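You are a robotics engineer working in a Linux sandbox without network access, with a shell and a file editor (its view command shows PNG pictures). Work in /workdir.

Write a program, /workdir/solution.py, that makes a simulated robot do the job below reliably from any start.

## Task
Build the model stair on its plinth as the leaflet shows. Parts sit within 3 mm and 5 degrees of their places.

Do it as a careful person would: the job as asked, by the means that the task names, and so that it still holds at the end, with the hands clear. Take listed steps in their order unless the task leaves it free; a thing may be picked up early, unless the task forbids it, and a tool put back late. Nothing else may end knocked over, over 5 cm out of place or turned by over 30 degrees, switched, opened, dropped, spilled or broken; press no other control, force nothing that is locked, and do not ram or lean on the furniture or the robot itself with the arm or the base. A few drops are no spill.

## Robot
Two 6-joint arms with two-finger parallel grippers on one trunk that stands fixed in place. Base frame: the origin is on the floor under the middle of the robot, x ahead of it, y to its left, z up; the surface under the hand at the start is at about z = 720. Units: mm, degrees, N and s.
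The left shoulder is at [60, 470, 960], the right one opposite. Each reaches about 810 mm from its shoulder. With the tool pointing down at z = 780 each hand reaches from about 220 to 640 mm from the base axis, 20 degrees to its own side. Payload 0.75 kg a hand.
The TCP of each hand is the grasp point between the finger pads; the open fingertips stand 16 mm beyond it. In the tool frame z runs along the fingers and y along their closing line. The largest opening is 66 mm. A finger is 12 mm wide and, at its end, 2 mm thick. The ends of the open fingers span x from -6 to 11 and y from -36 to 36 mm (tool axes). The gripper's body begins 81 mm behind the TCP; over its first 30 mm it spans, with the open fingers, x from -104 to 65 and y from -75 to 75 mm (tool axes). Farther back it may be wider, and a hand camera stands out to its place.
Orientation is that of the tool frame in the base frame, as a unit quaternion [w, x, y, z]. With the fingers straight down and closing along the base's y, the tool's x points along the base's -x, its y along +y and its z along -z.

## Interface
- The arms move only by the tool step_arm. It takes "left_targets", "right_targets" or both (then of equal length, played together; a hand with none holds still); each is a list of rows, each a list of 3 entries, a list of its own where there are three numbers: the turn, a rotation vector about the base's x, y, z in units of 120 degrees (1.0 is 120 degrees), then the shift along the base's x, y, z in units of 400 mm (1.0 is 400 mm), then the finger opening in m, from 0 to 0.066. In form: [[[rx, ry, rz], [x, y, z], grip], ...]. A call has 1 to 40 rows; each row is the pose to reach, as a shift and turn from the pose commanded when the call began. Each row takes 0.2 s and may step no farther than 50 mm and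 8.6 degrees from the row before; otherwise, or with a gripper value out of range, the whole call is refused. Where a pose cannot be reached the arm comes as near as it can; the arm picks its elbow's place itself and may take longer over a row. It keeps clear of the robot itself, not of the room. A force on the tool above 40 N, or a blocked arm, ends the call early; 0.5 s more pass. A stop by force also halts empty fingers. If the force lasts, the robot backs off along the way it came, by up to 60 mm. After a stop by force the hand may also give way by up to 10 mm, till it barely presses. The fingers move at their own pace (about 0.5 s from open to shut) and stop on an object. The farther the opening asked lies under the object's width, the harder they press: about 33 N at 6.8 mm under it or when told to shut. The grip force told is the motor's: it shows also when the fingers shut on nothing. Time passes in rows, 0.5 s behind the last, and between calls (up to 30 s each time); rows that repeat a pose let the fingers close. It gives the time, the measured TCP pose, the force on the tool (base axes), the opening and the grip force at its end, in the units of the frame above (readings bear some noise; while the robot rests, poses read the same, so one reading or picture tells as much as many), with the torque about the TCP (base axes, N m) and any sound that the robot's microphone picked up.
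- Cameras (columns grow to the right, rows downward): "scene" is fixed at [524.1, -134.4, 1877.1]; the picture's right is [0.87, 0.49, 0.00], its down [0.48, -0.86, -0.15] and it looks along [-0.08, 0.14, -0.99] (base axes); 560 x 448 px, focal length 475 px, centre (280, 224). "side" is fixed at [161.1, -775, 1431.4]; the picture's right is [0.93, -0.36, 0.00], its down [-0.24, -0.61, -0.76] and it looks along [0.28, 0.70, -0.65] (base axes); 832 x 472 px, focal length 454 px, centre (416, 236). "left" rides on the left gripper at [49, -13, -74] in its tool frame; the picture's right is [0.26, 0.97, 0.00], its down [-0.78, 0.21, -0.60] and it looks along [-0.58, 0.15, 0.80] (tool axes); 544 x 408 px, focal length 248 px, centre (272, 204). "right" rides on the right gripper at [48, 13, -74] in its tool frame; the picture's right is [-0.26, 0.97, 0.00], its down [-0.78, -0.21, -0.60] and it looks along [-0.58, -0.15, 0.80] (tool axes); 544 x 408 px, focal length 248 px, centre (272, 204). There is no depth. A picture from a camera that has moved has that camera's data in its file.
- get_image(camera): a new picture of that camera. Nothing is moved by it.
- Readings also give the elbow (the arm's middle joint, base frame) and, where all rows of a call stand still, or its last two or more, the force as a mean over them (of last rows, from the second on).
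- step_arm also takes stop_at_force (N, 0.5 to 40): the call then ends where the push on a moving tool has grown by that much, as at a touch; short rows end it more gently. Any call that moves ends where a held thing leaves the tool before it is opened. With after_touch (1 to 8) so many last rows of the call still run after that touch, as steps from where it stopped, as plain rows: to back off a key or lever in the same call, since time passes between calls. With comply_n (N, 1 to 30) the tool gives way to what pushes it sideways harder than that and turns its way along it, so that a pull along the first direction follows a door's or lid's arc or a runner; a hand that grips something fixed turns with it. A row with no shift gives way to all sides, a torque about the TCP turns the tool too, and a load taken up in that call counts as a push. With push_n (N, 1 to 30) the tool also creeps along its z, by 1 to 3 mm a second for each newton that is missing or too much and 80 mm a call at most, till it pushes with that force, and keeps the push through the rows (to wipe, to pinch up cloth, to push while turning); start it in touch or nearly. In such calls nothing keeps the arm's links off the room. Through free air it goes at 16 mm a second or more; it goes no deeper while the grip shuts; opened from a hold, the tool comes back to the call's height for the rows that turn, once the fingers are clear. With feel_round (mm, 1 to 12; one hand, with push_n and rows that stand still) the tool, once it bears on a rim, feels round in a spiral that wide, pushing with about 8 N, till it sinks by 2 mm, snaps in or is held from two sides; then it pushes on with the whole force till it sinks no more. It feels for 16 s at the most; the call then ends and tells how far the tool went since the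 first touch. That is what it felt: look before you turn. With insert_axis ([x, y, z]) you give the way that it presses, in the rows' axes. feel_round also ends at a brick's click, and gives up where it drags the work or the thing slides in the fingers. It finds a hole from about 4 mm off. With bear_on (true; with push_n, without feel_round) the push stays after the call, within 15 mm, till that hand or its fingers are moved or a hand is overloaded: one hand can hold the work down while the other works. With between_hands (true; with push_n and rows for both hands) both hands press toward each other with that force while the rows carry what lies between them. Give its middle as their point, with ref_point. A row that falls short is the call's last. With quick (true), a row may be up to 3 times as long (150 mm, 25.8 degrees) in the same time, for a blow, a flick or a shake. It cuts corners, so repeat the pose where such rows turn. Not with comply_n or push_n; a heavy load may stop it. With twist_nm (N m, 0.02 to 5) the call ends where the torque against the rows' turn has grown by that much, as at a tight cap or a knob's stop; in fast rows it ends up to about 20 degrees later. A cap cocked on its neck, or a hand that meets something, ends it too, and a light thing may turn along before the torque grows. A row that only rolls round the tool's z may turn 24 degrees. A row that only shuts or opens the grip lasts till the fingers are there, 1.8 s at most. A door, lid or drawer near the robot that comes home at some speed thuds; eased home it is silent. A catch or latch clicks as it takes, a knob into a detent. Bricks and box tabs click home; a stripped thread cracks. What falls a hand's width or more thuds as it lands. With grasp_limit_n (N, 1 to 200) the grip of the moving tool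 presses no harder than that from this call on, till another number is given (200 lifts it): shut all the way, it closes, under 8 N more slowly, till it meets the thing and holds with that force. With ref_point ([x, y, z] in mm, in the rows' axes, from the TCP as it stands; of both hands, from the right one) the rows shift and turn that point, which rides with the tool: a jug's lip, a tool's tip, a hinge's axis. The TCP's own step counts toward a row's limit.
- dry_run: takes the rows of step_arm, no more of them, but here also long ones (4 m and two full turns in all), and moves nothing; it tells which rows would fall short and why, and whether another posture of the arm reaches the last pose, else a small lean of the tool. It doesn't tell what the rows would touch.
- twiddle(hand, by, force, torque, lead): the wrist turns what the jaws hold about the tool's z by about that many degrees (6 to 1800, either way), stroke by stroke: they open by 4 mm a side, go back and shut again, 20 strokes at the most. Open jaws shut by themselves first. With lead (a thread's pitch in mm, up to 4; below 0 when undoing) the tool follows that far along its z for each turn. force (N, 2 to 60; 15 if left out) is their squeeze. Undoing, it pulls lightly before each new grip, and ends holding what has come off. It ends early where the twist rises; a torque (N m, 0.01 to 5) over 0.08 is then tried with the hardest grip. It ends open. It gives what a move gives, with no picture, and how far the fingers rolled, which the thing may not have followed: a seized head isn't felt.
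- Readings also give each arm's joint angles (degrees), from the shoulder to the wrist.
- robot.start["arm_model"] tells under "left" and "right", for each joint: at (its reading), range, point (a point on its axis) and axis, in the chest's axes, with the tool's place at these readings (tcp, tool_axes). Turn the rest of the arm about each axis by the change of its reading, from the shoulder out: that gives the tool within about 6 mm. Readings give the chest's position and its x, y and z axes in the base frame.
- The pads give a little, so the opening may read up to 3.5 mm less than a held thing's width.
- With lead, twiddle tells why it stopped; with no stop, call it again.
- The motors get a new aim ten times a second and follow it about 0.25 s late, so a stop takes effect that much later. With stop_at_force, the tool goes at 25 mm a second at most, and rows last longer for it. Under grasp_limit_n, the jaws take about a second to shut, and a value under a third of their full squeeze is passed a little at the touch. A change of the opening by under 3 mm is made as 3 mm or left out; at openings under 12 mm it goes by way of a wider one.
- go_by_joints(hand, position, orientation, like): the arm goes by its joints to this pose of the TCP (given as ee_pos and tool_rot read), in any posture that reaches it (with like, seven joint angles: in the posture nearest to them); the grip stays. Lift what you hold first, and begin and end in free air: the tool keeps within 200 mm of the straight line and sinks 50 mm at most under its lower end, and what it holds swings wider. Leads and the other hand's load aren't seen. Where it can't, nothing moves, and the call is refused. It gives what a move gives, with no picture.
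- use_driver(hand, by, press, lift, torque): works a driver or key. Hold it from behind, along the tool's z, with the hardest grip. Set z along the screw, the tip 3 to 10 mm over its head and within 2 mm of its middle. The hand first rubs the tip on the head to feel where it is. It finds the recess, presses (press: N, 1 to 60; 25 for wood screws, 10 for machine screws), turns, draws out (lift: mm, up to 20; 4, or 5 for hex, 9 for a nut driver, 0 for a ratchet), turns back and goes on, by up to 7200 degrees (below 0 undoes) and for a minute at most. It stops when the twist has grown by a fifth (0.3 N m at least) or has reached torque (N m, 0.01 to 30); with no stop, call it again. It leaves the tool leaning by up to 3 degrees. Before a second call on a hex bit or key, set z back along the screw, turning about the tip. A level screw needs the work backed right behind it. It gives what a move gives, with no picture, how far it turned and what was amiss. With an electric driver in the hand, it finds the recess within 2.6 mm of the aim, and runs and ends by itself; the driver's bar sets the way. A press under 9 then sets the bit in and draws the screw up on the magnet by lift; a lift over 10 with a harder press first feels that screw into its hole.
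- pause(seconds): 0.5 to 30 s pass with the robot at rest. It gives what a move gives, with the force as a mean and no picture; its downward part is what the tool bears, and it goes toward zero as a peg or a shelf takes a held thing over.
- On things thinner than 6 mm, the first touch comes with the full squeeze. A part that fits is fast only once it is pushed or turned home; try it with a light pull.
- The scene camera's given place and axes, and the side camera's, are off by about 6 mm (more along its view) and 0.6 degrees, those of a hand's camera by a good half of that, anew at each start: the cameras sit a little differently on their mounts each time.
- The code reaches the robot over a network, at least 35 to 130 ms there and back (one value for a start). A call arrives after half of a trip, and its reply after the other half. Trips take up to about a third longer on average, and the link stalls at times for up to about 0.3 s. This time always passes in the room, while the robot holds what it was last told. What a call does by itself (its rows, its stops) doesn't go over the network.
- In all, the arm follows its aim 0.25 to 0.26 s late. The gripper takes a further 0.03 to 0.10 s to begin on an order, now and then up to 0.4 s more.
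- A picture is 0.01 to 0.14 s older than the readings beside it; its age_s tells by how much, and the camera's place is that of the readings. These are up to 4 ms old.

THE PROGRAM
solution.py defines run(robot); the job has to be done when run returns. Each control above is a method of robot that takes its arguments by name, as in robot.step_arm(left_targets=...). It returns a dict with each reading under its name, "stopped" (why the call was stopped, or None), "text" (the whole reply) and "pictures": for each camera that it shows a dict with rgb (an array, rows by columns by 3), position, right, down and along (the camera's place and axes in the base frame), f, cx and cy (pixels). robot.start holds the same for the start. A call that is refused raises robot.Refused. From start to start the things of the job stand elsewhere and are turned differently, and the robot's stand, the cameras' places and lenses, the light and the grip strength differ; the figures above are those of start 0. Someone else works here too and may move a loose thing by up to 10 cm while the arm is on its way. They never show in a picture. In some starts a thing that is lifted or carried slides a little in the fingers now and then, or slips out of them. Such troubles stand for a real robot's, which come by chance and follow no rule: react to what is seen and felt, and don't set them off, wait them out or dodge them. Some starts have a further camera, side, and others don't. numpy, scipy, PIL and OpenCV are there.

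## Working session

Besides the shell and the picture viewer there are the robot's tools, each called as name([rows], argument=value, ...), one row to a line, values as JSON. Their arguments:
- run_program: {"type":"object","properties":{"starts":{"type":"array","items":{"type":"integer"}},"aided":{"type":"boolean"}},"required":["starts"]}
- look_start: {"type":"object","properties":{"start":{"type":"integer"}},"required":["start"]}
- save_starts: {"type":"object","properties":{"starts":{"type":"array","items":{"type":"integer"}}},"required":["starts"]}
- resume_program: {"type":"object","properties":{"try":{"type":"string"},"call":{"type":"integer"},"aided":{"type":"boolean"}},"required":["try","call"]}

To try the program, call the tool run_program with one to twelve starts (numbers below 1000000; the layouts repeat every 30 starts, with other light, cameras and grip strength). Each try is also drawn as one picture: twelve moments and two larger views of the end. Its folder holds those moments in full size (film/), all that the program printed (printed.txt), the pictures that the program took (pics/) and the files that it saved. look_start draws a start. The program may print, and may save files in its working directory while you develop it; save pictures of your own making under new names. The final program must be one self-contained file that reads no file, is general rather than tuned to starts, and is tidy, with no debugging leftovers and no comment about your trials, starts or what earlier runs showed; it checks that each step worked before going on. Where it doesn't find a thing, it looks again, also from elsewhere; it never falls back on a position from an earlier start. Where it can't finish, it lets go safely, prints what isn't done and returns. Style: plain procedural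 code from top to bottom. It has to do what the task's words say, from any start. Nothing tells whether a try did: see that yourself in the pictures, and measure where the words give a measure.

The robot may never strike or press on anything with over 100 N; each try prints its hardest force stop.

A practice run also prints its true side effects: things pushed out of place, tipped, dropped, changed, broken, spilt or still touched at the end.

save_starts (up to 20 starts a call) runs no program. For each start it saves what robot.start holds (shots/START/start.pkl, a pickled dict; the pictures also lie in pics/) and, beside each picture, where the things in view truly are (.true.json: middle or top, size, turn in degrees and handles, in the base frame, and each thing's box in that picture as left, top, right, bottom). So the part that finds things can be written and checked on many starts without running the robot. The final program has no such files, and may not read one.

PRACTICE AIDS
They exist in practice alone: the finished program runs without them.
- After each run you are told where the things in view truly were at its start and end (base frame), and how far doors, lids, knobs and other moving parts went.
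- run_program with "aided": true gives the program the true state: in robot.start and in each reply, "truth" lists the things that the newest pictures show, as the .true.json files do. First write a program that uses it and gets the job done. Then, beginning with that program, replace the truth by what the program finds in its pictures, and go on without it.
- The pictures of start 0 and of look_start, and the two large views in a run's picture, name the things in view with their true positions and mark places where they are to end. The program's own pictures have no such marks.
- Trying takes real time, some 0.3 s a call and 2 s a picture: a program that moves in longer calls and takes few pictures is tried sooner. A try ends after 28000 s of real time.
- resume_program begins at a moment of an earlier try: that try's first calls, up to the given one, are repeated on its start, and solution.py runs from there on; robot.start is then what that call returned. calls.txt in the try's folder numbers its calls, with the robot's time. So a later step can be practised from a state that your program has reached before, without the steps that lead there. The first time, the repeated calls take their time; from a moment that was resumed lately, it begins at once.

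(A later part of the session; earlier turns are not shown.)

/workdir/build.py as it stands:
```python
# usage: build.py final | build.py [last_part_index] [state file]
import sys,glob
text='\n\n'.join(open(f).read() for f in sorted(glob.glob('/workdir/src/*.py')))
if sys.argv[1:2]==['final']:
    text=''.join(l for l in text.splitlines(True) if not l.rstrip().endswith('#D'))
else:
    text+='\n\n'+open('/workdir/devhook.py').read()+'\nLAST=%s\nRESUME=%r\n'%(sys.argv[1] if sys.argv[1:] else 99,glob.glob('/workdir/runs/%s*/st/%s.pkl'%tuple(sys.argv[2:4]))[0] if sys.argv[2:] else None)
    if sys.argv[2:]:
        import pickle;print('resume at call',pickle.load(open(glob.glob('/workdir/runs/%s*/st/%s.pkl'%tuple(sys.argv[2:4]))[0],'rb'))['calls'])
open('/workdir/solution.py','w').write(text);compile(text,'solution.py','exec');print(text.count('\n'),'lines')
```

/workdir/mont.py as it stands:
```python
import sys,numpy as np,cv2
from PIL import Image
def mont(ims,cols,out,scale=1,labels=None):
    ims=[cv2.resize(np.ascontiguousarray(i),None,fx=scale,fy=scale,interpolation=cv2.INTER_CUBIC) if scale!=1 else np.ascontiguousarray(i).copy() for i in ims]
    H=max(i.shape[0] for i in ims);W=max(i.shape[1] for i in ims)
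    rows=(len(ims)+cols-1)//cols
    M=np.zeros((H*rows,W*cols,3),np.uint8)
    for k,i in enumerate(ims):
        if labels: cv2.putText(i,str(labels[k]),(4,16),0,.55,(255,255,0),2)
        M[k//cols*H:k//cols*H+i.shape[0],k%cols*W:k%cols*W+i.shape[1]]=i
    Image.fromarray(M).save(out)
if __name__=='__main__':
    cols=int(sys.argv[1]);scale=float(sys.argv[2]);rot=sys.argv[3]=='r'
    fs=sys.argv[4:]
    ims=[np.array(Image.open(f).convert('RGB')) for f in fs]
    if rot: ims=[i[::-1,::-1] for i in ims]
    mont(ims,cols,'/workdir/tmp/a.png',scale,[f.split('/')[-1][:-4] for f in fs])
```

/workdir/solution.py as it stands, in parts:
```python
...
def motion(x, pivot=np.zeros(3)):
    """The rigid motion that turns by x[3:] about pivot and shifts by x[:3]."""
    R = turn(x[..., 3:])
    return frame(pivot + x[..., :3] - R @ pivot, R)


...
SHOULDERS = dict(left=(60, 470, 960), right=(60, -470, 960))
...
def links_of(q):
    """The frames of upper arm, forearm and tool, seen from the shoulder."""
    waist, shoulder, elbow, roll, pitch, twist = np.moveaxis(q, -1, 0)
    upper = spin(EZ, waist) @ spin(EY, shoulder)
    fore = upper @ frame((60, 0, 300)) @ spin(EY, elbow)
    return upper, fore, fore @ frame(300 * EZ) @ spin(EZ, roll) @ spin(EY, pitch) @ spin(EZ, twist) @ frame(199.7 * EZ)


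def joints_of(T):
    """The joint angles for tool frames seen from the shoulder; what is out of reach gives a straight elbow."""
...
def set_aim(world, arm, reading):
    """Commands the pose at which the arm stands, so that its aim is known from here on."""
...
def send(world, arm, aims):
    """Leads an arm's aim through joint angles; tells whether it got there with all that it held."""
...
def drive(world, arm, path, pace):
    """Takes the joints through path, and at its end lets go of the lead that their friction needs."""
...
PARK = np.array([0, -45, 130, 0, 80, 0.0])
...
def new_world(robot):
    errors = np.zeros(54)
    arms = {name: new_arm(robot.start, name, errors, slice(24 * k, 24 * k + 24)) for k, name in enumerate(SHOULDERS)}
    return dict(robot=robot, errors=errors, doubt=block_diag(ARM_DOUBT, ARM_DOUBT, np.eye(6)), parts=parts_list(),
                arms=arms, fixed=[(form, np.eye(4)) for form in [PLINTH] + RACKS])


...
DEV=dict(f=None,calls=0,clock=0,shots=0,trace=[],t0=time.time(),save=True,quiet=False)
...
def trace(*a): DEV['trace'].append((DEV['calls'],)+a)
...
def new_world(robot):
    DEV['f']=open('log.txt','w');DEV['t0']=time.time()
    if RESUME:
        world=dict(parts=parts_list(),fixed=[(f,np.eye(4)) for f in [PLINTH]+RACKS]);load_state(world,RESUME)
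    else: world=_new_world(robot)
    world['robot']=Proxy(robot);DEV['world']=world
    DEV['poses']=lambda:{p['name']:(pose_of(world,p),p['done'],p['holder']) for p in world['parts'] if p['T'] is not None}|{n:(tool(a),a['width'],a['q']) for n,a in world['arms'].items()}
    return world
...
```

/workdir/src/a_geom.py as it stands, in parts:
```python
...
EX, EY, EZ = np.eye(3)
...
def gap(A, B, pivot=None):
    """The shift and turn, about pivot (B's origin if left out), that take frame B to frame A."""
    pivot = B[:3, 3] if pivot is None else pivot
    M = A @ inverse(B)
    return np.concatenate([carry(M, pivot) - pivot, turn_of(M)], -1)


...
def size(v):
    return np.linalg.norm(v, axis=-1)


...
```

```bash
cd /workdir; cat > tmp/exp4.py <<'E'

def run(robot):
    world = new_world(robot)
    for arm in world['arms'].values():
        set_aim(world, arm, robot.start); drive(world, arm, [PARK], 0.8)
    arm = world['arms']['left']
    def step(x, hold=0):
        A = links_of(arm['aim'])[2]
        send(world, arm, [joints_of(motion(np.array(x, float), A[:3, 3]) @ A)] * (1 + hold))
    q0 = np.array([25, 40, 60, 39, 43, 115.])
    send(world, arm, [q0 * (1, 0, 1, 1, 1, 1), q0])
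    for tag, x, hold, n in (('zero', [0] * 6, 0, 8), ('z2', [0, 0, 2, 0, 0, 0], 0, 14), ('x.3', [.3, 0, 0, 0, 0, 0], 0, 10), ('x2', [-2, 0, 0, 0, 0, 0], 0, 10), ('ry', [0, 0, 0, 0, .3, 0], 0, 10), ('rx', [0, 0, 0, .1, 0, 0], 0, 10),
                            ('x2h3', [-2, 0, 0, 0, 0, 0], 3, 8), ('ryh3', [0, 0, 0, 0, -.3, 0], 3, 8), ('ryh10', [0, 0, 0, 0, -.3, 0], 10, 8), ('zero', [0] * 6, 0, 5)):
        trace('tag', tag, None, None, None)
        for _ in range(n): step(x, hold)
    trace('tag', 'joints', None, None, None)
    for _ in range(10):
        A = links_of(arm['aim'])[2]; A = motion(np.array([0, 0, 2, 0, .3, 0]), A[:3, 3]) @ A; arm['aim'] = joints_of(A); DEV['batch'] = [arm['aim']]
        x, y, z, w = Rotation.from_matrix(A[:3, :3]).as_quat(); q = arm['aim']
        world['robot'].go_by_joints(hand='left', position=list(A[:3, 3] + SHOULDERS['left']), orientation=[w, x, y, z], like=[-q[0], q[1], 0, q[2], -q[3], q[4], -q[5]])
    pickle.dump(DEV['trace'],open('trace.pkl','wb'))
E
python3 build.py >/dev/null; cat tmp/exp4.py >> solution.py
cat > tmp/e6.py <<'E'
import sys;sys.path.insert(0,'/workdir')
from dev import *
np.set_printoptions(precision=2,suppress=True,linewidth=220,sign=' ',floatmode='fixed')
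T=pickle.load(open(glob.glob('runs/%s*/trace.pkl'%sys.argv[1])[0],'rb'))
def JJ(rd,n='left'):
    J=np.array(rd[n+'_joint angles']);s=-1 if n=='left' else 1;return np.array([s*J[0],J[1],J[3],s*J[4],J[5],s*J[6]])
aim=None;c=0;P=None
for i,n,k,r,b,h in T[4:]:
    if n=='tag': print(k);continue
    if n=='get_image': continue
    if b is not None: aim=b[-1]
    d=JJ(r)-aim;p=np.array(r['left_ee_pos'])
    print(i,np.array2string(d,precision=1),np.array2string(p-P,precision=1) if P is not None else '','%.1f'%(r['clock']-c));c=r['clock'];P=p
E
```

```text
(no output)
```

run_program(starts=[3])

```text
start 3: the program ran to its end; ended at 126 s after 106 calls; force stops 0; side effects: none; picture: runs/028_start3/film.png
truly, at the start (base frame, mm): plain string middle [615.0, -310.0, 790.0], turned -90.0 degrees; bored string middle [675.0, -310.0, 790.0], turned -90.0 degrees; riser middle [615.0, 322.0, 739.0], turned -90.0 degrees; tread middle [454.0, 394.0, 732.0], turned -85.0 degrees; spindle middle [505.0, -235.0, 786.0], turned -90.0 degrees; riser middle [615.0, 284.0, 739.0], turned -90.0 degrees; tread middle [448.0, 302.0, 732.0], turned -86.0 degrees; spindle middle [505.0, -275.0, 786.0], turned -90.0 degrees; riser middle [615.0, 246.0, 739.0], turned -90.0 degrees; tread middle [439.0, 216.0, 732.0], turned -93.0 degrees; spindle middle [505.0, -315.0, 786.0], turned -90.0 degrees; riser middle [615.0, 208.0, 739.0], turned -90.0 degrees; tread middle [467.0, 137.0, 732.0], turned -90.0 degrees; spindle middle [505.0, -355.0, 786.0], turned -90.0 degrees; handrail middle [528.0, -53.0, 728.0], turned -89.0 degrees; short newel post middle [457.0, -430.0, 804.0], turned -90.0 degrees
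truly, at the end (base frame, mm): plain string middle [615.0, -310.0, 790.0], turned -90.0 degrees; bored string middle [675.0, -310.0, 790.0], turned -90.0 degrees; riser middle [615.0, 322.0, 739.0], turned -90.0 degrees; tread middle [454.0, 394.0, 732.0], turned -85.0 degrees; spindle middle [505.0, -235.0, 786.0], turned -90.0 degrees; riser middle [615.0, 284.0, 739.0], turned -90.0 degrees; tread middle [448.0, 302.0, 732.0], turned -86.0 degrees; spindle middle [505.0, -275.0, 786.0], turned -90.0 degrees; riser middle [615.0, 246.0, 739.0], turned -90.0 degrees; tread middle [439.0, 216.0, 732.0], turned -93.0 degrees; spindle middle [505.0, -315.0, 786.0], turned -90.0 degrees; riser middle [615.0, 208.0, 739.0], turned -90.0 degrees; tread middle [467.0, 137.0, 732.0], turned -90.0 degrees; spindle middle [505.0, -355.0, 786.0], turned -90.0 degrees; handrail middle [528.0, -53.0, 728.0], turned -89.0 degrees; short newel post middle [457.0, -430.0, 804.0], turned -90.0 degrees
```

```bash
cd /workdir; OMP_NUM_THREADS=1 python3 tmp/e6.py 028
```

```text
5 [-0.2  0.7  0.4 -0.3  0.4  0.2]  17.6
zero
6 [-0.2  0.7  0.3 -0.3  0.4  0.2] [ 0.1  0.1  0.1] 0.8
7 [-0.2  0.7  0.3 -0.3  0.4  0.2] [ 0.1  0.0  0.0] 0.8
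8 [-0.2  0.7  0.3 -0.3  0.4  0.2] [ 0.1  0.0  0.0] 0.8
9 [-0.2  0.7  0.3 -0.3  0.4  0.2] [ 0.1  0.0  0.1] 0.8
10 [-0.2  0.7  0.2 -0.3  0.4  0.2] [ 0.0  0.0  0.0] 0.9
11 [-0.2  0.7  0.2 -0.3  0.4  0.2] [ 0.1  0.1  0.0] 0.8
12 [-0.2  0.8  0.2 -0.3  0.4  0.2] [-0.1  0.0 -0.1] 0.8
13 [-0.2  0.8  0.2 -0.3  0.4  0.2] [ 0.0  0.0  0.0] 0.8
z2
14 [-0.2  0.9  0.3 -0.3  0.2  0.2] [ 0.3 -0.3 -0.1] 0.8
15 [-0.2  1.0  0.6 -0.1 -0.1  0.0] [ 0.0  0.0  0.1] 0.8
16 [-0.2  1.0  0.8 -0.2 -0.2  0.1] [-0.2 -0.4 -0.7] 0.9
17 [-0.2  1.1  0.9 -0.1 -0.2  0.1] [-0.4 -0.1  0.3] 0.8
18 [-0.2  1.2  1.1 -0.0 -0.3  0.0] [-0.2 -0.3  0.1] 0.8
19 [-0.2  1.3  1.2 -0.0 -0.3 -0.0] [-0.2 -0.1  0.4] 0.8
20 [-0.2  1.3  0.8 -0.1 -0.1  0.2] [ 0.6  0.7  3.8] 0.8
21 [-0.2  1.3  0.4 -0.3  0.2  0.4] [ 0.7  0.1  3.9] 0.8
22 [-0.2  1.4  0.7 -0.2 -0.0  0.2] [-0.1 -0.1  0.1] 0.9
23 [-0.2  1.4  0.7 -0.2 -0.1  0.2] [-0.3  0.1  0.7] 0.8
24 [-0.2  1.5  0.8 -0.1 -0.1  0.1] [ 0.2  0.1  0.7] 0.8
25 [ 0.0  1.6  1.1 -0.1 -0.4  0.2] [-1.0  0.8  0.0] 0.8
26 [ 0.0  1.6  0.9 -0.3 -0.4  0.3] [ 0.2  0.8  2.8] 0.9
27 [ 0.0  1.7  0.8 -0.3 -0.3  0.4] [ 0.5  0.1  3.0] 0.8
x.3
28 [ 0.0  1.6  0.8 -0.2 -0.3  0.4] [ 0.0  0.1  0.3] 0.9
29 [ 0.0  1.4  0.9 -0.2 -0.4  0.3] [ 0.0  0.2  0.3] 0.8
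30 [ 0.0  1.3  1.1 -0.2 -0.4  0.3] [ 0.0  0.0  0.2] 0.8
31 [ 0.1  1.3  0.9 -0.3 -0.2  0.4] [-0.2  0.3  1.3] 0.8
32 [ 0.1  1.2  1.0 -0.3 -0.2  0.3] [ 0.1  0.1  0.3] 0.8
33 [ 0.1  1.1  0.8 -0.3 -0.1  0.3] [ 0.2  0.3  1.8] 0.8
34 [ 0.1  1.1  1.0 -0.3 -0.2  0.3] [ 0.0  0.0  0.3] 0.9
35 [ 0.1  1.0  1.0 -0.3 -0.2  0.2] [ 0.1 -0.1  0.4] 0.9
36 [ 0.1  0.9  1.0 -0.3 -0.3  0.3] [ 0.6  0.0  1.1] 0.8
37 [ 0.1  0.8  1.2 -0.2 -0.3  0.3] [ 0.0  0.0  0.2] 0.9
x2
38 [ 0.0  1.3  0.1 -0.4  0.1  0.6] [ 0.2  0.2  0.8] 0.8
39 [-0.0  1.8 -0.1 -0.5  0.3  0.6] [-1.2 -0.8 -5.0] 0.8
40 [-0.1  2.3 -0.1 -0.6  0.3  0.6] [-1.2 -0.8 -4.9] 0.8
41 [-0.0  2.3 -0.0 -0.6  0.2  0.7] [-2.5  0.9 -1.0] 0.8
42 [-0.0  2.6 -0.4 -0.7  0.3  0.9] [-0.9  0.0 -0.2] 0.8
43 [-0.0  2.3 -0.0 -0.6  0.3  0.7] [-3.0 -0.7  0.8] 0.9
44 [-0.1  2.5 -0.3 -0.7  0.3  0.7] [-1.2  0.1 -0.7] 0.8
45 [-0.1  2.5 -0.3 -0.6  0.3  0.7] [-2.0 -0.2  0.1] 0.8
46 [ 0.0  2.4 -0.1 -0.6  0.2  0.8] [-2.3  0.6  0.7] 0.8
47 [-0.1  2.4 -0.1 -0.7  0.2  0.7] [-2.1 -0.6 -0.2] 0.8
ry
48 [-0.1  2.2  0.2 -0.5 -0.2  0.3] [ 0.0  0.0  0.1] 0.8
49 [-0.0  2.0  0.6 -0.1  0.1  0.0] [-2.4  0.6 -0.3] 0.8
50 [ 0.0  1.9  0.8 -0.0 -0.3 -0.3] [ 0.0  0.0  0.4] 0.9
51 [ 0.0  1.7  1.2  0.1 -0.2 -0.5] [-1.6  0.3 -0.4] 0.8
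52 [ 0.1  1.6  1.5  0.2 -0.5 -0.9] [-0.1  0.0  0.4] 0.8
53 [ 0.1  1.4  1.5  0.2 -0.7 -0.4] [ 0.4  0.3  1.4] 0.8
54 [ 0.1  1.2  1.1 -0.1 -0.5 -0.3] [ 0.4  0.1  3.7] 0.8
55 [ 0.1  1.1  0.9 -0.0 -0.1 -0.4] [-0.3  0.1  3.4] 0.8
56 [ 0.1  0.9  1.2  0.1 -0.4 -0.7] [ 0.1  0.1  0.5] 0.9
57 [ 0.1  0.8  0.8 -0.4 -0.1  0.4] [ 0.2 -0.1  3.5] 0.9
rx
58 [ 0.2  0.8  0.6 -0.5 -0.1  0.5] [ 0.1  0.1  0.2] 0.8
59 [ 0.2  0.8  0.5 -0.7 -0.0  0.6] [ 0.1  0.0  0.1] 0.8
60 [ 0.2  0.9  0.5 -0.2  0.0  0.1] [ 0.0  1.1  1.2] 0.8
61 [ 0.2  0.9  0.4 -0.2  0.1  0.2] [ 0.0 -0.1 -0.1] 0.8
62 [ 0.2  0.9  0.3 -0.4  0.2  0.4] [ 0.0 -0.1 -0.1] 0.8
63 [ 0.2  0.9  0.2 -0.6  0.2  0.5] [ 0.2 -0.2  0.0] 0.8
64 [ 0.2  0.9  0.2 -0.7  0.3  0.6] [ 0.1  0.0  0.0] 0.9
65 [ 0.1  0.9  0.1 -0.0  0.2 -0.2] [ 0.6  0.0  1.3] 0.8
66 [ 0.1  1.0  0.0 -0.2  0.3 -0.1] [ 0.0  0.0 -0.2] 0.8
67 [ 0.2  1.1  0.0 -0.2  0.4  0.1] [-0.2 -0.1 -0.6] 0.9
x2h3
68 [ 0.1  1.5  0.4 -0.1  0.2 -0.2] [-1.7 -0.9 -6.6] 1.4
69 [-0.0  1.9 -0.1 -0.2  0.5  0.0] [-0.7 -0.5 -2.3] 1.4
70 [-0.1  2.1  0.3 -0.2  0.3 -0.1] [-2.2 -1.2 -4.2] 1.4
71 [-0.2  2.2  0.3 -0.1  0.2 -0.2] [-1.7 -0.8 -0.9] 1.4
72 [-0.3  2.2  0.2 -0.2  0.3 -0.2] [-1.4 -0.3  0.1] 1.5
73 [-0.2  2.2 -0.1 -0.3  0.5 -0.0] [-2.0  0.7  1.4] 1.4
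74 [-0.2  2.3 -0.4 -0.4  0.6  0.1] [-1.6  0.9  0.7] 1.4
75 [-0.2  2.6 -0.6 -0.5  0.6  0.3] [-0.9 -0.3 -1.3] 1.5
ryh3
76 [-0.2  2.7 -0.8 -0.6  1.0  0.5] [-0.2  0.0  0.3] 1.4
77 [-0.2  2.3 -0.0 -0.0  0.3 -0.2] [-1.1  0.3 -0.2] 1.4
78 [-0.2  2.4 -0.3 -0.1  0.7  0.1] [-0.1  0.0  0.3] 1.4
79 [-0.2  2.2  0.0 -0.2  0.4 -0.1] [-0.1 -0.9 -0.3] 1.5
80 [-0.2  2.4 -0.3 -0.3  0.7  0.3] [-0.7  1.0  0.2] 1.4
81 [-0.2  2.4 -0.1  0.0  0.4 -0.1] [ 1.0  0.0 -0.3] 1.4
82 [-0.2  2.2 -0.0 -0.0  0.7  0.0] [-1.5 -0.2  0.3] 1.4
83 [-0.2  2.1  0.2 -0.2  0.3 -0.0] [ 0.0  0.1  0.5] 1.4
ryh10
84 [-0.2  2.1 -0.1 -0.3  0.7  0.3] [ 0.0  0.1  0.7] 2.9
85 [-0.1  2.1  0.1 -0.3  0.3  0.1] [ 1.0 -0.5 -0.5] 2.8
86 [-0.2  2.2 -0.2 -0.5  0.6  0.4] [-0.2  0.0  0.5] 2.8
87 [-0.1  2.1  0.2  0.1  0.1 -0.2] [-0.5  0.8 -0.6] 2.8
88 [-0.1  2.1  0.1 -0.1  0.4  0.2] [-0.2 -0.1  0.4] 2.8
89 [-0.2  2.2 -0.1 -0.3  0.8  0.5] [ 0.0  0.0  0.4] 2.8
90 [-0.1  2.1  0.3 -0.1  0.2 -0.1] [ 0.4 -0.7 -1.5] 2.9
91 [-0.1  2.1  0.1 -0.3  0.5  0.3] [-0.3  0.1  0.7] 2.8
zero
92 [-0.1  2.1  0.1 -0.3  0.5  0.3] [ 0.0  0.1  0.3] 0.8
93 [-0.1  2.1  0.1 -0.4  0.4  0.4] [-0.2  0.3  0.1] 0.8
94 [-0.1  2.0  0.1 -0.4  0.4  0.4] [ 0.1 -0.1  0.2] 0.9
95 [-0.1  2.0  0.1 -0.4  0.4  0.4] [ 0.0  0.0  0.2] 0.8
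96 [-0.1  2.0  0.1 -0.4  0.4  0.4] [ 0.0  0.1  0.2] 0.8
joints
97 [-0.1  2.0  0.7 -0.1 -0.2 -0.2] [-0.1 -0.3  0.0] 0.8
98 [-0.1  1.9  1.1  0.3 -0.3 -0.7] [-1.6  0.4 -0.2] 0.9
99 [-0.0  1.8  1.0  0.4 -0.0 -0.5] [-0.4  0.6  3.2] 0.8
100 [-0.0  1.8  1.1  0.6 -0.3 -0.8] [ 0.4  0.4  2.6] 0.8
101 [ 0.0  1.8  1.0  0.1 -0.1 -0.2] [-0.6 -0.1  2.0] 0.9
102 [ 0.1  1.7  1.2  0.6 -0.5 -0.8] [ 0.2  0.7  2.5] 0.8
103 [ 0.1  1.6  1.1 -0.2 -0.6 -0.1] [ 0.7 -1.0  2.5] 0.8
104 [ 0.1  1.5  1.4  0.2 -0.6 -0.5] [-0.4  0.7  1.9] 0.8
105 [ 0.1  1.4  1.1  0.5 -0.5 -0.7] [ 0.1  0.5  5.1] 0.9
106 [ 0.1  1.4  1.1 -0.2 -0.4  0.2] [ 0.1 -0.9  1.6] 0.8
```

```bash
cd /workdir; cat > tmp/ik1.py <<'E'
import sys;sys.path.insert(0,'/workdir')
from dev import *
np.set_printoptions(precision=2,suppress=True,linewidth=220,sign=' ',floatmode='fixed')
def JJ(rd,n='left'):
    J=np.array(rd[n+'_joint angles']);s=-1 if n=='left' else 1;return np.array([s*J[0],J[1],J[3],s*J[4],J[5],s*J[6]])
def fkJ(q):
    c,s=np.cos(np.radians(q)),np.sin(np.radians(q))
    Z=lambda i:np.array([[c[i],-s[i],0],[s[i],c[i],0],[0,0,1]]);Y=lambda i:np.array([[c[i],0,s[i]],[0,1,0],[-s[i],0,c[i]]])
    R1=Z(0)@Y(1);e=R1@[.06,0,.3];R2=R1@Y(2);w=e+R2[:,2]*.3;R3=R2@Z(3);R=R3@Y(4)@Z(5);p=w+R[:,2]*.1997
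    A=np.array([EZ,R1[:,1],R1[:,1],R2[:,2],R3[:,1],R[:,2]]);O=np.array([0*e,0*e,e,w,w,w]);D=p-O
    V=A[:,[1,2,0]]*D[:,[2,0,1]]-A[:,[2,0,1]]*D[:,[1,2,0]]
    return p,R,np.vstack([V.T,A.T])
def rerr(Rt,R):
    M=Rt@R.T;return .5*np.array([M[2,1]-M[1,2],M[0,2]-M[2,0],M[1,0]-M[0,1]])
def ik(q,p,Rt,lam,wr,tp,tr,gain=1):
    for it in range(60):
        x,R,J=fkJ(q);e=np.r_[p-x,rerr(Rt,R)]
        if size(e[:3])<tp and size(e[3:])<tr: break
        W=np.array([1,1,1,wr,wr,wr]);J=J*W[:,None]
        q=q+gain*np.degrees(J.T@np.linalg.solve(J@J.T+lam**2*np.eye(6),e*W))
    return q
def load(run):
    T=pickle.load(open(glob.glob('runs/%s*/trace.pkl'%run)[0],'rb'));out=[]
    for i,n,k,r,b,h in T[4:]:
        if n=='step_arm': out.append((i,np.array(b),JJ(r)))
    return out
def prep(D,ticks=2):
    out=[];A=links_of(D[0][1][-1])[2]
    for i,b,J in D[1:]:
        L=[]
        for B in links_of(b)[2]:
            g=gap(B,A)
            for t in range(1,ticks+1):
                M=motion(g*t/ticks,A[:3,3])@A;L.append((M[:3,3]/1000,M[:3,:3]))
            A=B
        out.append((L,b[-1],J))
    return D[0][1][-1],out
def sim(P,*par):
    q,P=P;res=[]
    for L,aim,J in P:
        for p,R in L: q=ik(q,p,R,*par)
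        res.append((J-aim,q-aim))
    return np.array(res)
if __name__=='__main__':
    D=load('028');D2=[d for d in load('027') if 8<d[0]<90]
    for ticks in (1,2,4):
      Ps=[prep(D,ticks),prep(D2,ticks)]
      for tp,tr in ((1e-3,1e-2),(1e-3,.0087),(5e-4,1e-2),(1e-3,5e-3),(2e-3,1e-2),(5e-4,5e-3)):
        for lam,wr in((.01,1),(.05,1),(.1,1),(.05,.3),(.03,.3),(.1,.5)):
            o=[]
            for P in Ps:
                r=sim(P,lam,wr,tp,tr);d=np.diff(r,axis=0);o+=[np.sqrt(((d[:,0]-d[:,1])[:,3:]**2).mean()),np.sqrt((d[:,0,3:]**2).mean())]
            print(ticks,tp,tr,lam,wr,np.array(o))
E
OMP_NUM_THREADS=1 python3 tmp/ik1.py | sort -k7 -n | awk '{print}' | sort -t'[' -k2 | head -30
```

```text
1 0.001 0.0087 0.05 0.3 [ 0.22  0.23  0.29  0.29]
1 0.001 0.0087 0.1 0.5 [ 0.22  0.23  0.29  0.29]
1 0.001 0.01 0.1 0.5 [ 0.22  0.23  0.29  0.29]
2 0.001 0.0087 0.1 0.5 [ 0.22  0.23  0.29  0.29]
2 0.001 0.0087 0.1 1 [ 0.22  0.23  0.29  0.29]
2 0.001 0.01 0.1 1 [ 0.22  0.23  0.29  0.29]
4 0.0005 0.005 0.1 0.5 [ 0.22  0.23  0.29  0.29]
4 0.001 0.005 0.05 0.3 [ 0.22  0.23  0.29  0.29]
4 0.001 0.005 0.1 0.5 [ 0.22  0.23  0.29  0.29]
4 0.001 0.01 0.1 0.5 [ 0.22  0.23  0.29  0.29]
4 0.001 0.01 0.1 1 [ 0.22  0.23  0.29  0.29]
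1 0.0005 0.005 0.01 1 [ 0.23  0.23  0.29  0.29]
1 0.0005 0.005 0.03 0.3 [ 0.23  0.23  0.29  0.29]
1 0.0005 0.005 0.05 0.3 [ 0.23  0.23  0.29  0.29]
1 0.0005 0.005 0.05 1 [ 0.23  0.23  0.29  0.29]
1 0.0005 0.005 0.1 0.5 [ 0.23  0.23  0.29  0.29]
1 0.0005 0.005 0.1 1 [ 0.23  0.23  0.29  0.29]
1 0.0005 0.01 0.03 0.3 [ 0.23  0.23  0.29  0.29]
1 0.0005 0.01 0.05 1 [ 0.23  0.23  0.29  0.29]
1 0.0005 0.01 0.1 0.5 [ 0.23  0.23  0.29  0.29]
1 0.0005 0.01 0.1 1 [ 0.23  0.23  0.29  0.29]
1 0.001 0.005 0.01 1 [ 0.23  0.23  0.29  0.29]
1 0.001 0.005 0.03 0.3 [ 0.23  0.23  0.29  0.29]
1 0.001 0.005 0.05 0.3 [ 0.23  0.23  0.29  0.29]
1 0.001 0.005 0.05 1 [ 0.23  0.23  0.29  0.29]
1 0.001 0.005 0.1 0.5 [ 0.23  0.23  0.29  0.29]
1 0.001 0.005 0.1 1 [ 0.23  0.23  0.29  0.29]
1 0.001 0.0087 0.03 0.3 [ 0.23  0.23  0.29  0.29]
1 0.001 0.0087 0.05 1 [ 0.23  0.23  0.29  0.29]
1 0.001 0.0087 0.1 1 [ 0.23  0.23  0.29  0.29]
```

```bash
cd /workdir; cat > tmp/ik2.py <<'E'
import sys;sys.path.insert(0,'/workdir');sys.path.insert(0,'/workdir/tmp')
from ik1 import *
D=load('028');Ps={t:prep(D,t) for t in (1,2,4)}
def ik(q,p,Rt,lam,wr,tp,tr,gain,mode):
    for it in range(60):
        x,R,J=fkJ(q);e=np.r_[p-x,rerr(Rt,R)]
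        if (size(e[:3])<tp and size(e[3:])<tr) if mode==0 else np.hypot(size(e[:3])/tp,size(e[3:])/tr)<1: break
        W=np.array([1,1,1,wr,wr,wr]);J=J*W[:,None]
        q=q+gain*np.degrees(J.T@np.linalg.solve(J@J.T+lam**2*np.eye(6),e*W))
    return q
def sim(P,*par):
    q,P=P;res=[];y=q.copy();b=np.array([.15,.9,.35,.12,.12,.1])
    for L,aim,J in P:
        for p,R in L:
            q=ik(q,p,R,*par);y=np.clip(y,q-b,q+b)
        res.append((J-aim,y-aim))
    return np.array(res)
rng=np.random.default_rng(int(sys.argv[1]));out=[];t0=time.time()
while time.time()-t0<240:
    t=rng.choice([1,2,2,4]);par=(rng.choice([.001,.01,.02,.03,.05,.07,.1,.15,.2]),rng.choice([.1,.2,.3,.5,1,1]),rng.choice([5e-4,1e-3,1e-3,1.5e-3,2e-3]),rng.choice([.005,.0087,.01,.01,.015,.0175,.02]),rng.choice([.5,.7,1,1]),rng.choice([0,0,1]))
    r=sim(Ps[t],*par);d=(r[:,0]-r[:,1])[:,2:];out.append((d.std(0).mean(),t,np.array(par)*(1,1,1000,1000,1,1),d.std(0)))
print(len(out),'base',(sim(Ps[2],.001,1,1e-6,1e-6,1,0)@np.eye(6)*np.array([1,-1])[:,None]).sum(1)[:,2:].std(0))
for o in sorted(out,key=lambda o:o[0])[:15]: print(*o)
E
(OMP_NUM_THREADS=1 python3 tmp/ik2.py 1 > tmp/o1 &  OMP_NUM_THREADS=1 python3 tmp/ik2.py 2 > tmp/o2; wait); cat tmp/o1 tmp/o2
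```

```text
8393 base [ 0.25  0.19  0.26  0.31]
0.24221353587905947 4 [ 0.10  1.00  0.50  5.00  1.00  1.00] [ 0.23  0.22  0.20  0.32]
0.24388835347510923 2 [ 0.01  0.50  0.50  5.00  0.70  0.00] [ 0.23  0.22  0.20  0.33]
0.2438963927605534 4 [ 0.00  1.00  1.00  5.00  0.70  0.00] [ 0.22  0.23  0.19  0.34]
0.24389753828493266 4 [ 0.00  0.50  1.00  5.00  0.70  0.00] [ 0.22  0.23  0.19  0.34]
0.24389753828493266 4 [ 0.00  0.50  1.00  5.00  0.70  0.00] [ 0.22  0.23  0.19  0.34]
0.24390025414991576 4 [ 0.00  0.30  1.00  5.00  0.70  0.00] [ 0.22  0.23  0.19  0.34]
0.24390556079634368 4 [ 0.00  0.20  1.00  5.00  0.70  1.00] [ 0.22  0.23  0.19  0.34]
0.244116152996871 2 [ 0.01  0.30  0.50  5.00  0.70  0.00] [ 0.23  0.22  0.20  0.33]
0.24455200314971032 4 [ 0.01  1.00  1.00  5.00  0.70  0.00] [ 0.22  0.23  0.20  0.34]
0.24455200314971032 4 [ 0.01  1.00  1.00  5.00  0.70  0.00] [ 0.22  0.23  0.20  0.34]
0.24455200314971032 4 [ 0.01  1.00  1.00  5.00  0.70  0.00] [ 0.22  0.23  0.20  0.34]
0.24455200314971032 4 [ 0.01  1.00  1.00  5.00  0.70  1.00] [ 0.22  0.23  0.20  0.34]
0.24455200314971032 4 [ 0.01  1.00  1.00  5.00  0.70  0.00] [ 0.22  0.23  0.20  0.34]
0.24455770929891474 2 [ 0.02  1.00  0.50  5.00  0.70  0.00] [ 0.23  0.22  0.20  0.33]
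0.24455770929891474 2 [ 0.02  1.00  0.50  5.00  0.70  0.00] [ 0.23  0.22  0.20  0.33]
8395 base [ 0.25  0.19  0.26  0.31]
0.24289786271333155 4 [ 0.03  0.20  1.00  5.00  1.00  0.00] [ 0.22  0.22  0.21  0.31]
0.2438963927605534 4 [ 0.00  1.00  1.00  5.00  0.70  1.00] [ 0.22  0.23  0.19  0.34]
0.24389753828493266 4 [ 0.00  0.50  1.00  5.00  0.70  1.00] [ 0.22  0.23  0.19  0.34]
0.24390556079634368 4 [ 0.00  0.20  1.00  5.00  0.70  1.00] [ 0.22  0.23  0.19  0.34]
0.24390556079634368 4 [ 0.00  0.20  1.00  5.00  0.70  0.00] [ 0.22  0.23  0.19  0.34]
0.24393426748174485 4 [ 0.00  0.10  1.00  5.00  0.70  0.00] [ 0.22  0.23  0.19  0.34]
0.24455770929891474 2 [ 0.02  1.00  0.50  5.00  0.70  0.00] [ 0.23  0.22  0.20  0.33]
0.24455770929891474 2 [ 0.02  1.00  0.50  5.00  0.70  0.00] [ 0.23  0.22  0.20  0.33]
0.24455770929891474 2 [ 0.02  1.00  0.50  5.00  0.70  0.00] [ 0.23  0.22  0.20  0.33]
0.24458540196889425 2 [ 0.01  0.20  0.50  5.00  0.70  0.00] [ 0.23  0.22  0.20  0.33]
0.2445945755560915 4 [ 0.00  1.00  0.50  5.00  0.70  1.00] [ 0.22  0.22  0.21  0.33]
0.24494231811031358 4 [ 0.01  0.30  1.00  5.00  0.70  1.00] [ 0.22  0.23  0.19  0.34]
0.24494231811031358 4 [ 0.01  0.30  1.00  5.00  0.70  0.00] [ 0.22  0.23  0.19  0.34]
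0.2450070268988105 2 [ 0.02  0.50  0.50  5.00  0.70  0.00] [ 0.23  0.22  0.20  0.33]
0.24505751110148646 4 [ 0.02  1.00  0.50  5.00  0.70  1.00] [ 0.22  0.22  0.20  0.33]
```

```bash
cd /workdir; cat > tmp/e7.py <<'E'
import sys;sys.path.insert(0,'/workdir');sys.path.insert(0,'/workdir/tmp')
from ik1 import *
T=pickle.load(open(glob.glob('runs/%s*/trace.pkl'%sys.argv[1])[0],'rb'))
aim=None
for i,n,k,r,b,h in T[4:]:
    if n=='tag': print(k);continue
    if b is not None: aim=b[-1]
    J=fkJ(JJ(r))[2];tau=J.T@np.r_[r['left_ft_force'],r['left_torque']]
    if int(sys.argv[2])<=i<=int(sys.argv[3]): print(i,np.array2string(JJ(r)-aim,precision=1),tau)
E
OMP_NUM_THREADS=1 python3 tmp/e7.py 028 5 96
```

```text
5 [-0.2  0.7  0.4 -0.3  0.4  0.2] [ 1.76  0.91  3.75 -0.22  2.71  0.08]
zero
6 [-0.2  0.7  0.3 -0.3  0.4  0.2] [ 1.48  0.13  3.09 -0.13  2.50  0.08]
7 [-0.2  0.7  0.3 -0.3  0.4  0.2] [ 1.83  0.37  3.20 -0.15  2.53  0.06]
8 [-0.2  0.7  0.3 -0.3  0.4  0.2] [ 1.11  0.16  2.70 -0.16  2.13  0.05]
9 [-0.2  0.7  0.3 -0.3  0.4  0.2] [ 1.39 -0.05  2.48 -0.08  2.05  0.07]
10 [-0.2  0.7  0.2 -0.3  0.4  0.2] [ 0.70  0.04  2.36 -0.19  1.86  0.04]
11 [-0.2  0.7  0.2 -0.3  0.4  0.2] [ 1.39  0.26  2.50 -0.08  1.99  0.07]
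12 [-0.2  0.8  0.2 -0.3  0.4  0.2] [ 1.19 -0.35  1.97 -0.03  1.77  0.06]
13 [-0.2  0.8  0.2 -0.3  0.4  0.2] [ 1.40 -0.66  1.71  0.06  1.71  0.07]
z2
14 [-0.2  0.9  0.3 -0.3  0.2  0.2] [ 2.03  1.50  4.18 -0.27  2.78  0.06]
15 [-0.2  1.0  0.6 -0.1 -0.1  0.0] [ 0.67  0.53  1.82 -0.09  1.16  0.07]
16 [-0.2  1.0  0.8 -0.2 -0.2  0.1] [ 0.68  1.70  2.05 -0.19  0.90  0.05]
17 [-0.2  1.1  0.9 -0.1 -0.2  0.1] [ 0.61  2.18  3.64 -0.43  1.92  0.07]
18 [-0.2  1.2  1.1 -0.0 -0.3  0.0] [ 0.12  2.80  3.63 -0.56  1.64  0.06]
19 [-0.2  1.3  1.2 -0.0 -0.3 -0.0] [ 0.70  2.56  3.28 -0.42  1.53  0.02]
20 [-0.2  1.3  0.8 -0.1 -0.1  0.2] [ 0.37  2.05  3.02 -0.35  1.49  0.06]
21 [-0.2  1.3  0.4 -0.3  0.2  0.4] [ 0.80  2.57  3.64 -0.45  1.87  0.05]
22 [-0.2  1.4  0.7 -0.2 -0.0  0.2] [ 0.55  1.93  3.23 -0.32  1.76  0.12]
23 [-0.2  1.4  0.7 -0.2 -0.1  0.2] [ 0.66  2.32  3.09 -0.33  1.53  0.07]
24 [-0.2  1.5  0.8 -0.1 -0.1  0.1] [-0.53  1.29  0.09 -0.08 -0.57  0.05]
25 [ 0.0  1.6  1.1 -0.1 -0.4  0.2] [ 0.11  2.85  2.30 -0.38  0.59  0.05]
26 [ 0.0  1.6  0.9 -0.3 -0.4  0.3] [-0.24  3.10  3.29 -0.58  1.29  0.05]
27 [ 0.0  1.7  0.8 -0.3 -0.3  0.4] [ 0.65  2.53  2.99 -0.34  1.38  0.05]
x.3
28 [ 0.0  1.6  0.8 -0.2 -0.3  0.4] [ 0.65  2.42  2.82 -0.31  1.30  0.06]
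29 [ 0.0  1.4  0.9 -0.2 -0.4  0.3] [ 0.38  2.55  2.41 -0.30  0.89  0.06]
30 [ 0.0  1.3  1.1 -0.2 -0.4  0.3] [-0.75  1.43 -0.03 -0.22 -0.73 -0.03]
31 [ 0.1  1.3  0.9 -0.3 -0.2  0.4] [ 0.38  2.69  3.27 -0.42  1.52  0.08]
32 [ 0.1  1.2  1.0 -0.3 -0.2  0.3] [ 0.18  2.32  3.11 -0.45  1.50  0.09]
33 [ 0.1  1.1  0.8 -0.3 -0.1  0.3] [ 0.92  2.60  3.89 -0.43  2.15  0.05]
34 [ 0.1  1.1  1.0 -0.3 -0.2  0.3] [ 1.32  2.08  3.29 -0.23  1.91  0.05]
35 [ 0.1  1.0  1.0 -0.3 -0.2  0.2] [ 0.47  1.59  2.95 -0.36  1.69  0.02]
36 [ 0.1  0.9  1.0 -0.3 -0.3  0.3] [ 1.56  1.54  3.42 -0.19  2.24  0.05]
37 [ 0.1  0.8  1.2 -0.2 -0.3  0.3] [ 1.67  1.44  3.40 -0.20  2.31  0.03]
x2
38 [ 0.0  1.3  0.1 -0.4  0.1  0.6] [-0.61 -0.07 -0.67  0.09 -0.60  0.05]
39 [-0.0  1.8 -0.1 -0.5  0.3  0.6] [-2.10 -0.29 -3.35  0.04 -2.72 -0.07]
40 [-0.1  2.3 -0.1 -0.6  0.3  0.6] [-2.11  0.42 -3.97  0.11 -3.46 -0.10]
41 [-0.0  2.3 -0.0 -0.6  0.2  0.7] [-2.35  0.74 -4.05  0.08 -3.61 -0.07]
42 [-0.0  2.6 -0.4 -0.7  0.3  0.9] [-1.70  0.97 -3.79  0.16 -3.43 -0.08]
43 [-0.0  2.3 -0.0 -0.6  0.3  0.7] [-1.83  0.74 -3.91  0.17 -3.39 -0.07]
44 [-0.1  2.5 -0.3 -0.7  0.3  0.7] [-2.18  0.38 -4.07  0.11 -3.41 -0.07]
45 [-0.1  2.5 -0.3 -0.6  0.3  0.7] [-1.76  0.74 -3.84  0.18 -3.24 -0.08]
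46 [ 0.0  2.4 -0.1 -0.6  0.2  0.8] [-2.02  0.66 -3.99  0.14 -3.33 -0.08]
47 [-0.1  2.4 -0.1 -0.7  0.2  0.7] [-2.08  1.17 -3.69  0.07 -3.26 -0.06]
ry
48 [-0.1  2.2  0.2 -0.5 -0.2  0.3] [-2.10  0.94 -3.63  0.11 -3.11 -0.04]
49 [-0.0  2.0  0.6 -0.1  0.1  0.0] [ 0.31  3.10  1.85 -0.51  0.15 -0.11]
50 [ 0.0  1.9  0.8 -0.0 -0.3 -0.3] [-0.72  2.70  0.84 -0.49 -0.61 -0.09]
51 [ 0.0  1.7  1.2  0.1 -0.2 -0.5] [ 0.90  3.53  2.27 -0.43  0.40 -0.09]
52 [ 0.1  1.6  1.5  0.2 -0.5 -0.9] [-0.01  3.21  2.49 -0.59  0.55 -0.05]
53 [ 0.1  1.4  1.5  0.2 -0.7 -0.4] [ 0.06  2.82  2.57 -0.38  0.84  0.08]
54 [ 0.1  1.2  1.1 -0.1 -0.5 -0.3] [ 0.63  2.35  3.10 -0.37  1.43  0.05]
55 [ 0.1  1.1  0.9 -0.0 -0.1 -0.4] [ 1.27  2.00  3.27 -0.54  1.79 -0.15]
56 [ 0.1  0.9  1.2  0.1 -0.4 -0.7] [ 0.39  0.47  0.54 -0.23  0.29 -0.15]
57 [ 0.1  0.8  0.8 -0.4 -0.1  0.4] [ 1.50  1.78  3.84 -0.43  2.36 -0.01]
rx
58 [ 0.2  0.8  0.6 -0.5 -0.1  0.5] [ 1.81  0.63  2.80 -0.24  2.03 -0.05]
59 [ 0.2  0.8  0.5 -0.7 -0.0  0.6] [ 1.29  1.05  3.12 -0.40  2.10 -0.06]
60 [ 0.2  0.9  0.5 -0.2  0.0  0.1] [-0.33 -1.27 -1.57  0.09 -0.61 -0.09]
61 [ 0.2  0.9  0.4 -0.2  0.1  0.2] [-0.41 -1.10 -1.60  0.11 -0.73 -0.07]
62 [ 0.2  0.9  0.3 -0.4  0.2  0.4] [ 0.67 -1.12  0.52 -0.03  1.04 -0.05]
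63 [ 0.2  0.9  0.2 -0.6  0.2  0.5] [ 1.16  0.00  1.99 -0.15  1.69  0.00]
64 [ 0.2  0.9  0.2 -0.7  0.3  0.6] [ 0.79 -0.20  1.49 -0.15  1.35 -0.02]
65 [ 0.1  0.9  0.1 -0.0  0.2 -0.2] [-0.12 -1.59 -2.30  0.31 -1.08 -0.06]
66 [ 0.1  1.0  0.0 -0.2  0.3 -0.1] [ 0.47 -1.00 -0.43  0.12  0.15 -0.06]
67 [ 0.2  1.1  0.0 -0.2  0.4  0.1] [-1.05 -1.56 -2.78  0.24 -1.58 -0.04]
x2h3
68 [ 0.1  1.5  0.4 -0.1  0.2 -0.2] [-0.61 -0.32 -2.48  0.23 -1.72 -0.06]
69 [-0.0  1.9 -0.1 -0.2  0.5  0.0] [-1.37 -0.42 -3.72  0.30 -2.72 -0.08]
70 [-0.1  2.1  0.3 -0.2  0.3 -0.1] [-2.53  0.39 -3.93  0.10 -3.28 -0.07]
71 [-0.2  2.2  0.3 -0.1  0.2 -0.2] [-1.64  0.58 -3.74  0.24 -3.05 -0.05]
72 [-0.3  2.2  0.2 -0.2  0.3 -0.2] [-2.10  1.18 -3.54  0.12 -3.17 -0.06]
73 [-0.2  2.2 -0.1 -0.3  0.5 -0.0] [-2.24  1.56 -3.43  0.04 -3.22 -0.08]
74 [-0.2  2.3 -0.4 -0.4  0.6  0.1] [-1.86  0.70 -3.87  0.26 -3.18 -0.05]
75 [-0.2  2.6 -0.6 -0.5  0.6  0.3] [-2.32  0.82 -3.87  0.09 -3.27 -0.10]
ryh3
76 [-0.2  2.7 -0.8 -0.6  1.0  0.5] [-1.73  0.77 -3.22  0.10 -2.70 -0.08]
77 [-0.2  2.3 -0.0 -0.0  0.3 -0.2] [-2.20  1.91 -2.31  0.12 -2.41  0.08]
78 [-0.2  2.4 -0.3 -0.1  0.7  0.1] [-1.77  1.76 -2.25  0.16 -2.29  0.08]
79 [-0.2  2.2  0.0 -0.2  0.4 -0.1] [-1.74  0.88 -3.72  0.19 -2.99 -0.10]
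80 [-0.2  2.4 -0.3 -0.3  0.7  0.3] [-1.82  2.23 -1.86 -0.05 -2.20 -0.02]
81 [-0.2  2.4 -0.1  0.0  0.4 -0.1] [-1.70  0.89 -3.75  0.20 -2.98 -0.09]
82 [-0.2  2.2 -0.0 -0.0  0.7  0.0] [-1.81  1.39 -3.07  0.12 -2.68 -0.04]
83 [-0.2  2.1  0.2 -0.2  0.3 -0.0] [-2.17  1.09 -3.52  0.10 -2.91 -0.07]
ryh10
84 [-0.2  2.1 -0.1 -0.3  0.7  0.3] [-1.11  2.17 -0.07 -0.21 -0.92  0.00]
85 [-0.1  2.1  0.1 -0.3  0.3  0.1] [-1.81  1.72 -2.49 -0.01 -2.34 -0.07]
86 [-0.2  2.2 -0.2 -0.5  0.6  0.4] [-1.78  1.27 -2.57  0.02 -2.27 -0.06]
87 [-0.1  2.1  0.2  0.1  0.1 -0.2] [-1.70  0.74 -3.42  0.17 -2.60 -0.08]
88 [-0.1  2.1  0.1 -0.1  0.4  0.2] [-1.28  1.25 -2.65  0.13 -2.19 -0.07]
89 [-0.2  2.2 -0.1 -0.3  0.8  0.5] [-0.51  1.06 -1.64  0.28 -1.35  0.06]
90 [-0.1  2.1  0.3 -0.1  0.2 -0.1] [-0.82  1.15 -2.85  0.23 -2.17 -0.05]
91 [-0.1  2.1  0.1 -0.3  0.5  0.3] [-0.51  1.90 -0.38 -0.04 -0.89  0.02]
zero
92 [-0.1  2.1  0.1 -0.3  0.5  0.3] [-0.58  2.52 -0.02 -0.06 -0.75  0.05]
93 [-0.1  2.1  0.1 -0.4  0.4  0.4] [-1.55  1.63 -1.06  0.04 -1.24  0.09]
94 [-0.1  2.0  0.1 -0.4  0.4  0.4] [-0.68  1.70 -0.97  0.14 -1.06  0.08]
95 [-0.1  2.0  0.1 -0.4  0.4  0.4] [-0.97  1.26 -1.01  0.09 -1.02  0.05]
96 [-0.1  2.0  0.1 -0.4  0.4  0.4] [-1.38  1.68 -0.91  0.01 -1.17  0.09]
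joints
```

```bash
cd /workdir; cat > tmp/exp5.py <<'E'

def run(robot):
    world = new_world(robot)
    for arm in world['arms'].values():
        set_aim(world, arm, robot.start); drive(world, arm, [PARK], 0.8)
    arm = world['arms']['left']
    q = np.array([25, 40, 60, 39, 43, 115.]); E = np.eye(6)
    send(world, arm, [q * (1, 0, 1, 1, 1, 1), q]); q = q - 0.7 * E[1]; send(world, arm, [q])
    for tag, d, dith, n in (('twist', 0.06 * E[5], 0, 26), ('twist+dither', 0.06 * E[5], 0.25, 16), ('pitch', 0.05 * E[4], 0, 22), ('pitch+dither', 0.05 * E[4], 0.25, 16), ('waist', 0.02 * E[0], 0, 22),
                            ('rx', np.array([0, 0, -0.05, 0.1, 0.05, -0.1]), 0, 16), ('rx+dither', np.array([0, 0, -0.05, 0.1, 0.05, -0.1]), 0.25, 16)):
        trace('tag', tag, None, None, None)
        for _ in range(n):
            q = q + d
            send(world, arm, [q + k * dith * E[1] for k in ((1, 0, -1, 0) if dith else (0,))])
    pickle.dump(DEV['trace'],open('trace.pkl','wb'))
E
python3 build.py >/dev/null; cat tmp/exp5.py >> solution.py
```

```text
(no output)
```

run_program(starts=[3])

```text
start 3: the program ran to its end; ended at 157 s after 140 calls; force stops 0; side effects: none; picture: runs/029_start3/film.png
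truly, at the start (base frame, mm): plain string middle [615.0, -310.0, 790.0], turned -90.0 degrees; bored string middle [675.0, -310.0, 790.0], turned -90.0 degrees; riser middle [615.0, 322.0, 739.0], turned -90.0 degrees; tread middle [454.0, 394.0, 732.0], turned -85.0 degrees; spindle middle [505.0, -235.0, 786.0], turned -90.0 degrees; riser middle [615.0, 284.0, 739.0], turned -90.0 degrees; tread middle [448.0, 302.0, 732.0], turned -86.0 degrees; spindle middle [505.0, -275.0, 786.0], turned -90.0 degrees; riser middle [615.0, 246.0, 739.0], turned -90.0 degrees; tread middle [439.0, 216.0, 732.0], turned -93.0 degrees; spindle middle [505.0, -315.0, 786.0], turned -90.0 degrees; riser middle [615.0, 208.0, 739.0], turned -90.0 degrees; tread middle [467.0, 137.0, 732.0], turned -90.0 degrees; spindle middle [505.0, -355.0, 786.0], turned -90.0 degrees; handrail middle [528.0, -53.0, 728.0], turned -89.0 degrees; short newel post middle [457.0, -430.0, 804.0], turned -90.0 degrees
truly, at the end (base frame, mm): plain string middle [615.0, -310.0, 790.0], turned -90.0 degrees; bored string middle [675.0, -310.0, 790.0], turned -90.0 degrees; riser middle [615.0, 322.0, 739.0], turned -90.0 degrees; tread middle [454.0, 394.0, 732.0], turned -85.0 degrees; spindle middle [505.0, -235.0, 786.0], turned -90.0 degrees; riser middle [615.0, 284.0, 739.0], turned -90.0 degrees; tread middle [448.0, 302.0, 732.0], turned -86.0 degrees; spindle middle [505.0, -275.0, 786.0], turned -90.0 degrees; riser middle [615.0, 246.0, 739.0], turned -90.0 degrees; tread middle [439.0, 216.0, 732.0], turned -93.0 degrees; spindle middle [505.0, -315.0, 786.0], turned -90.0 degrees; riser middle [615.0, 208.0, 739.0], turned -90.0 degrees; tread middle [467.0, 137.0, 732.0],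 turned -90.0 degrees; spindle middle [505.0, -355.0, 786.0], turned -90.0 degrees; handrail middle [528.0, -53.0, 728.0], turned -89.0 degrees; short newel post middle [457.0, -430.0, 804.0], turned -90.0 degrees
```

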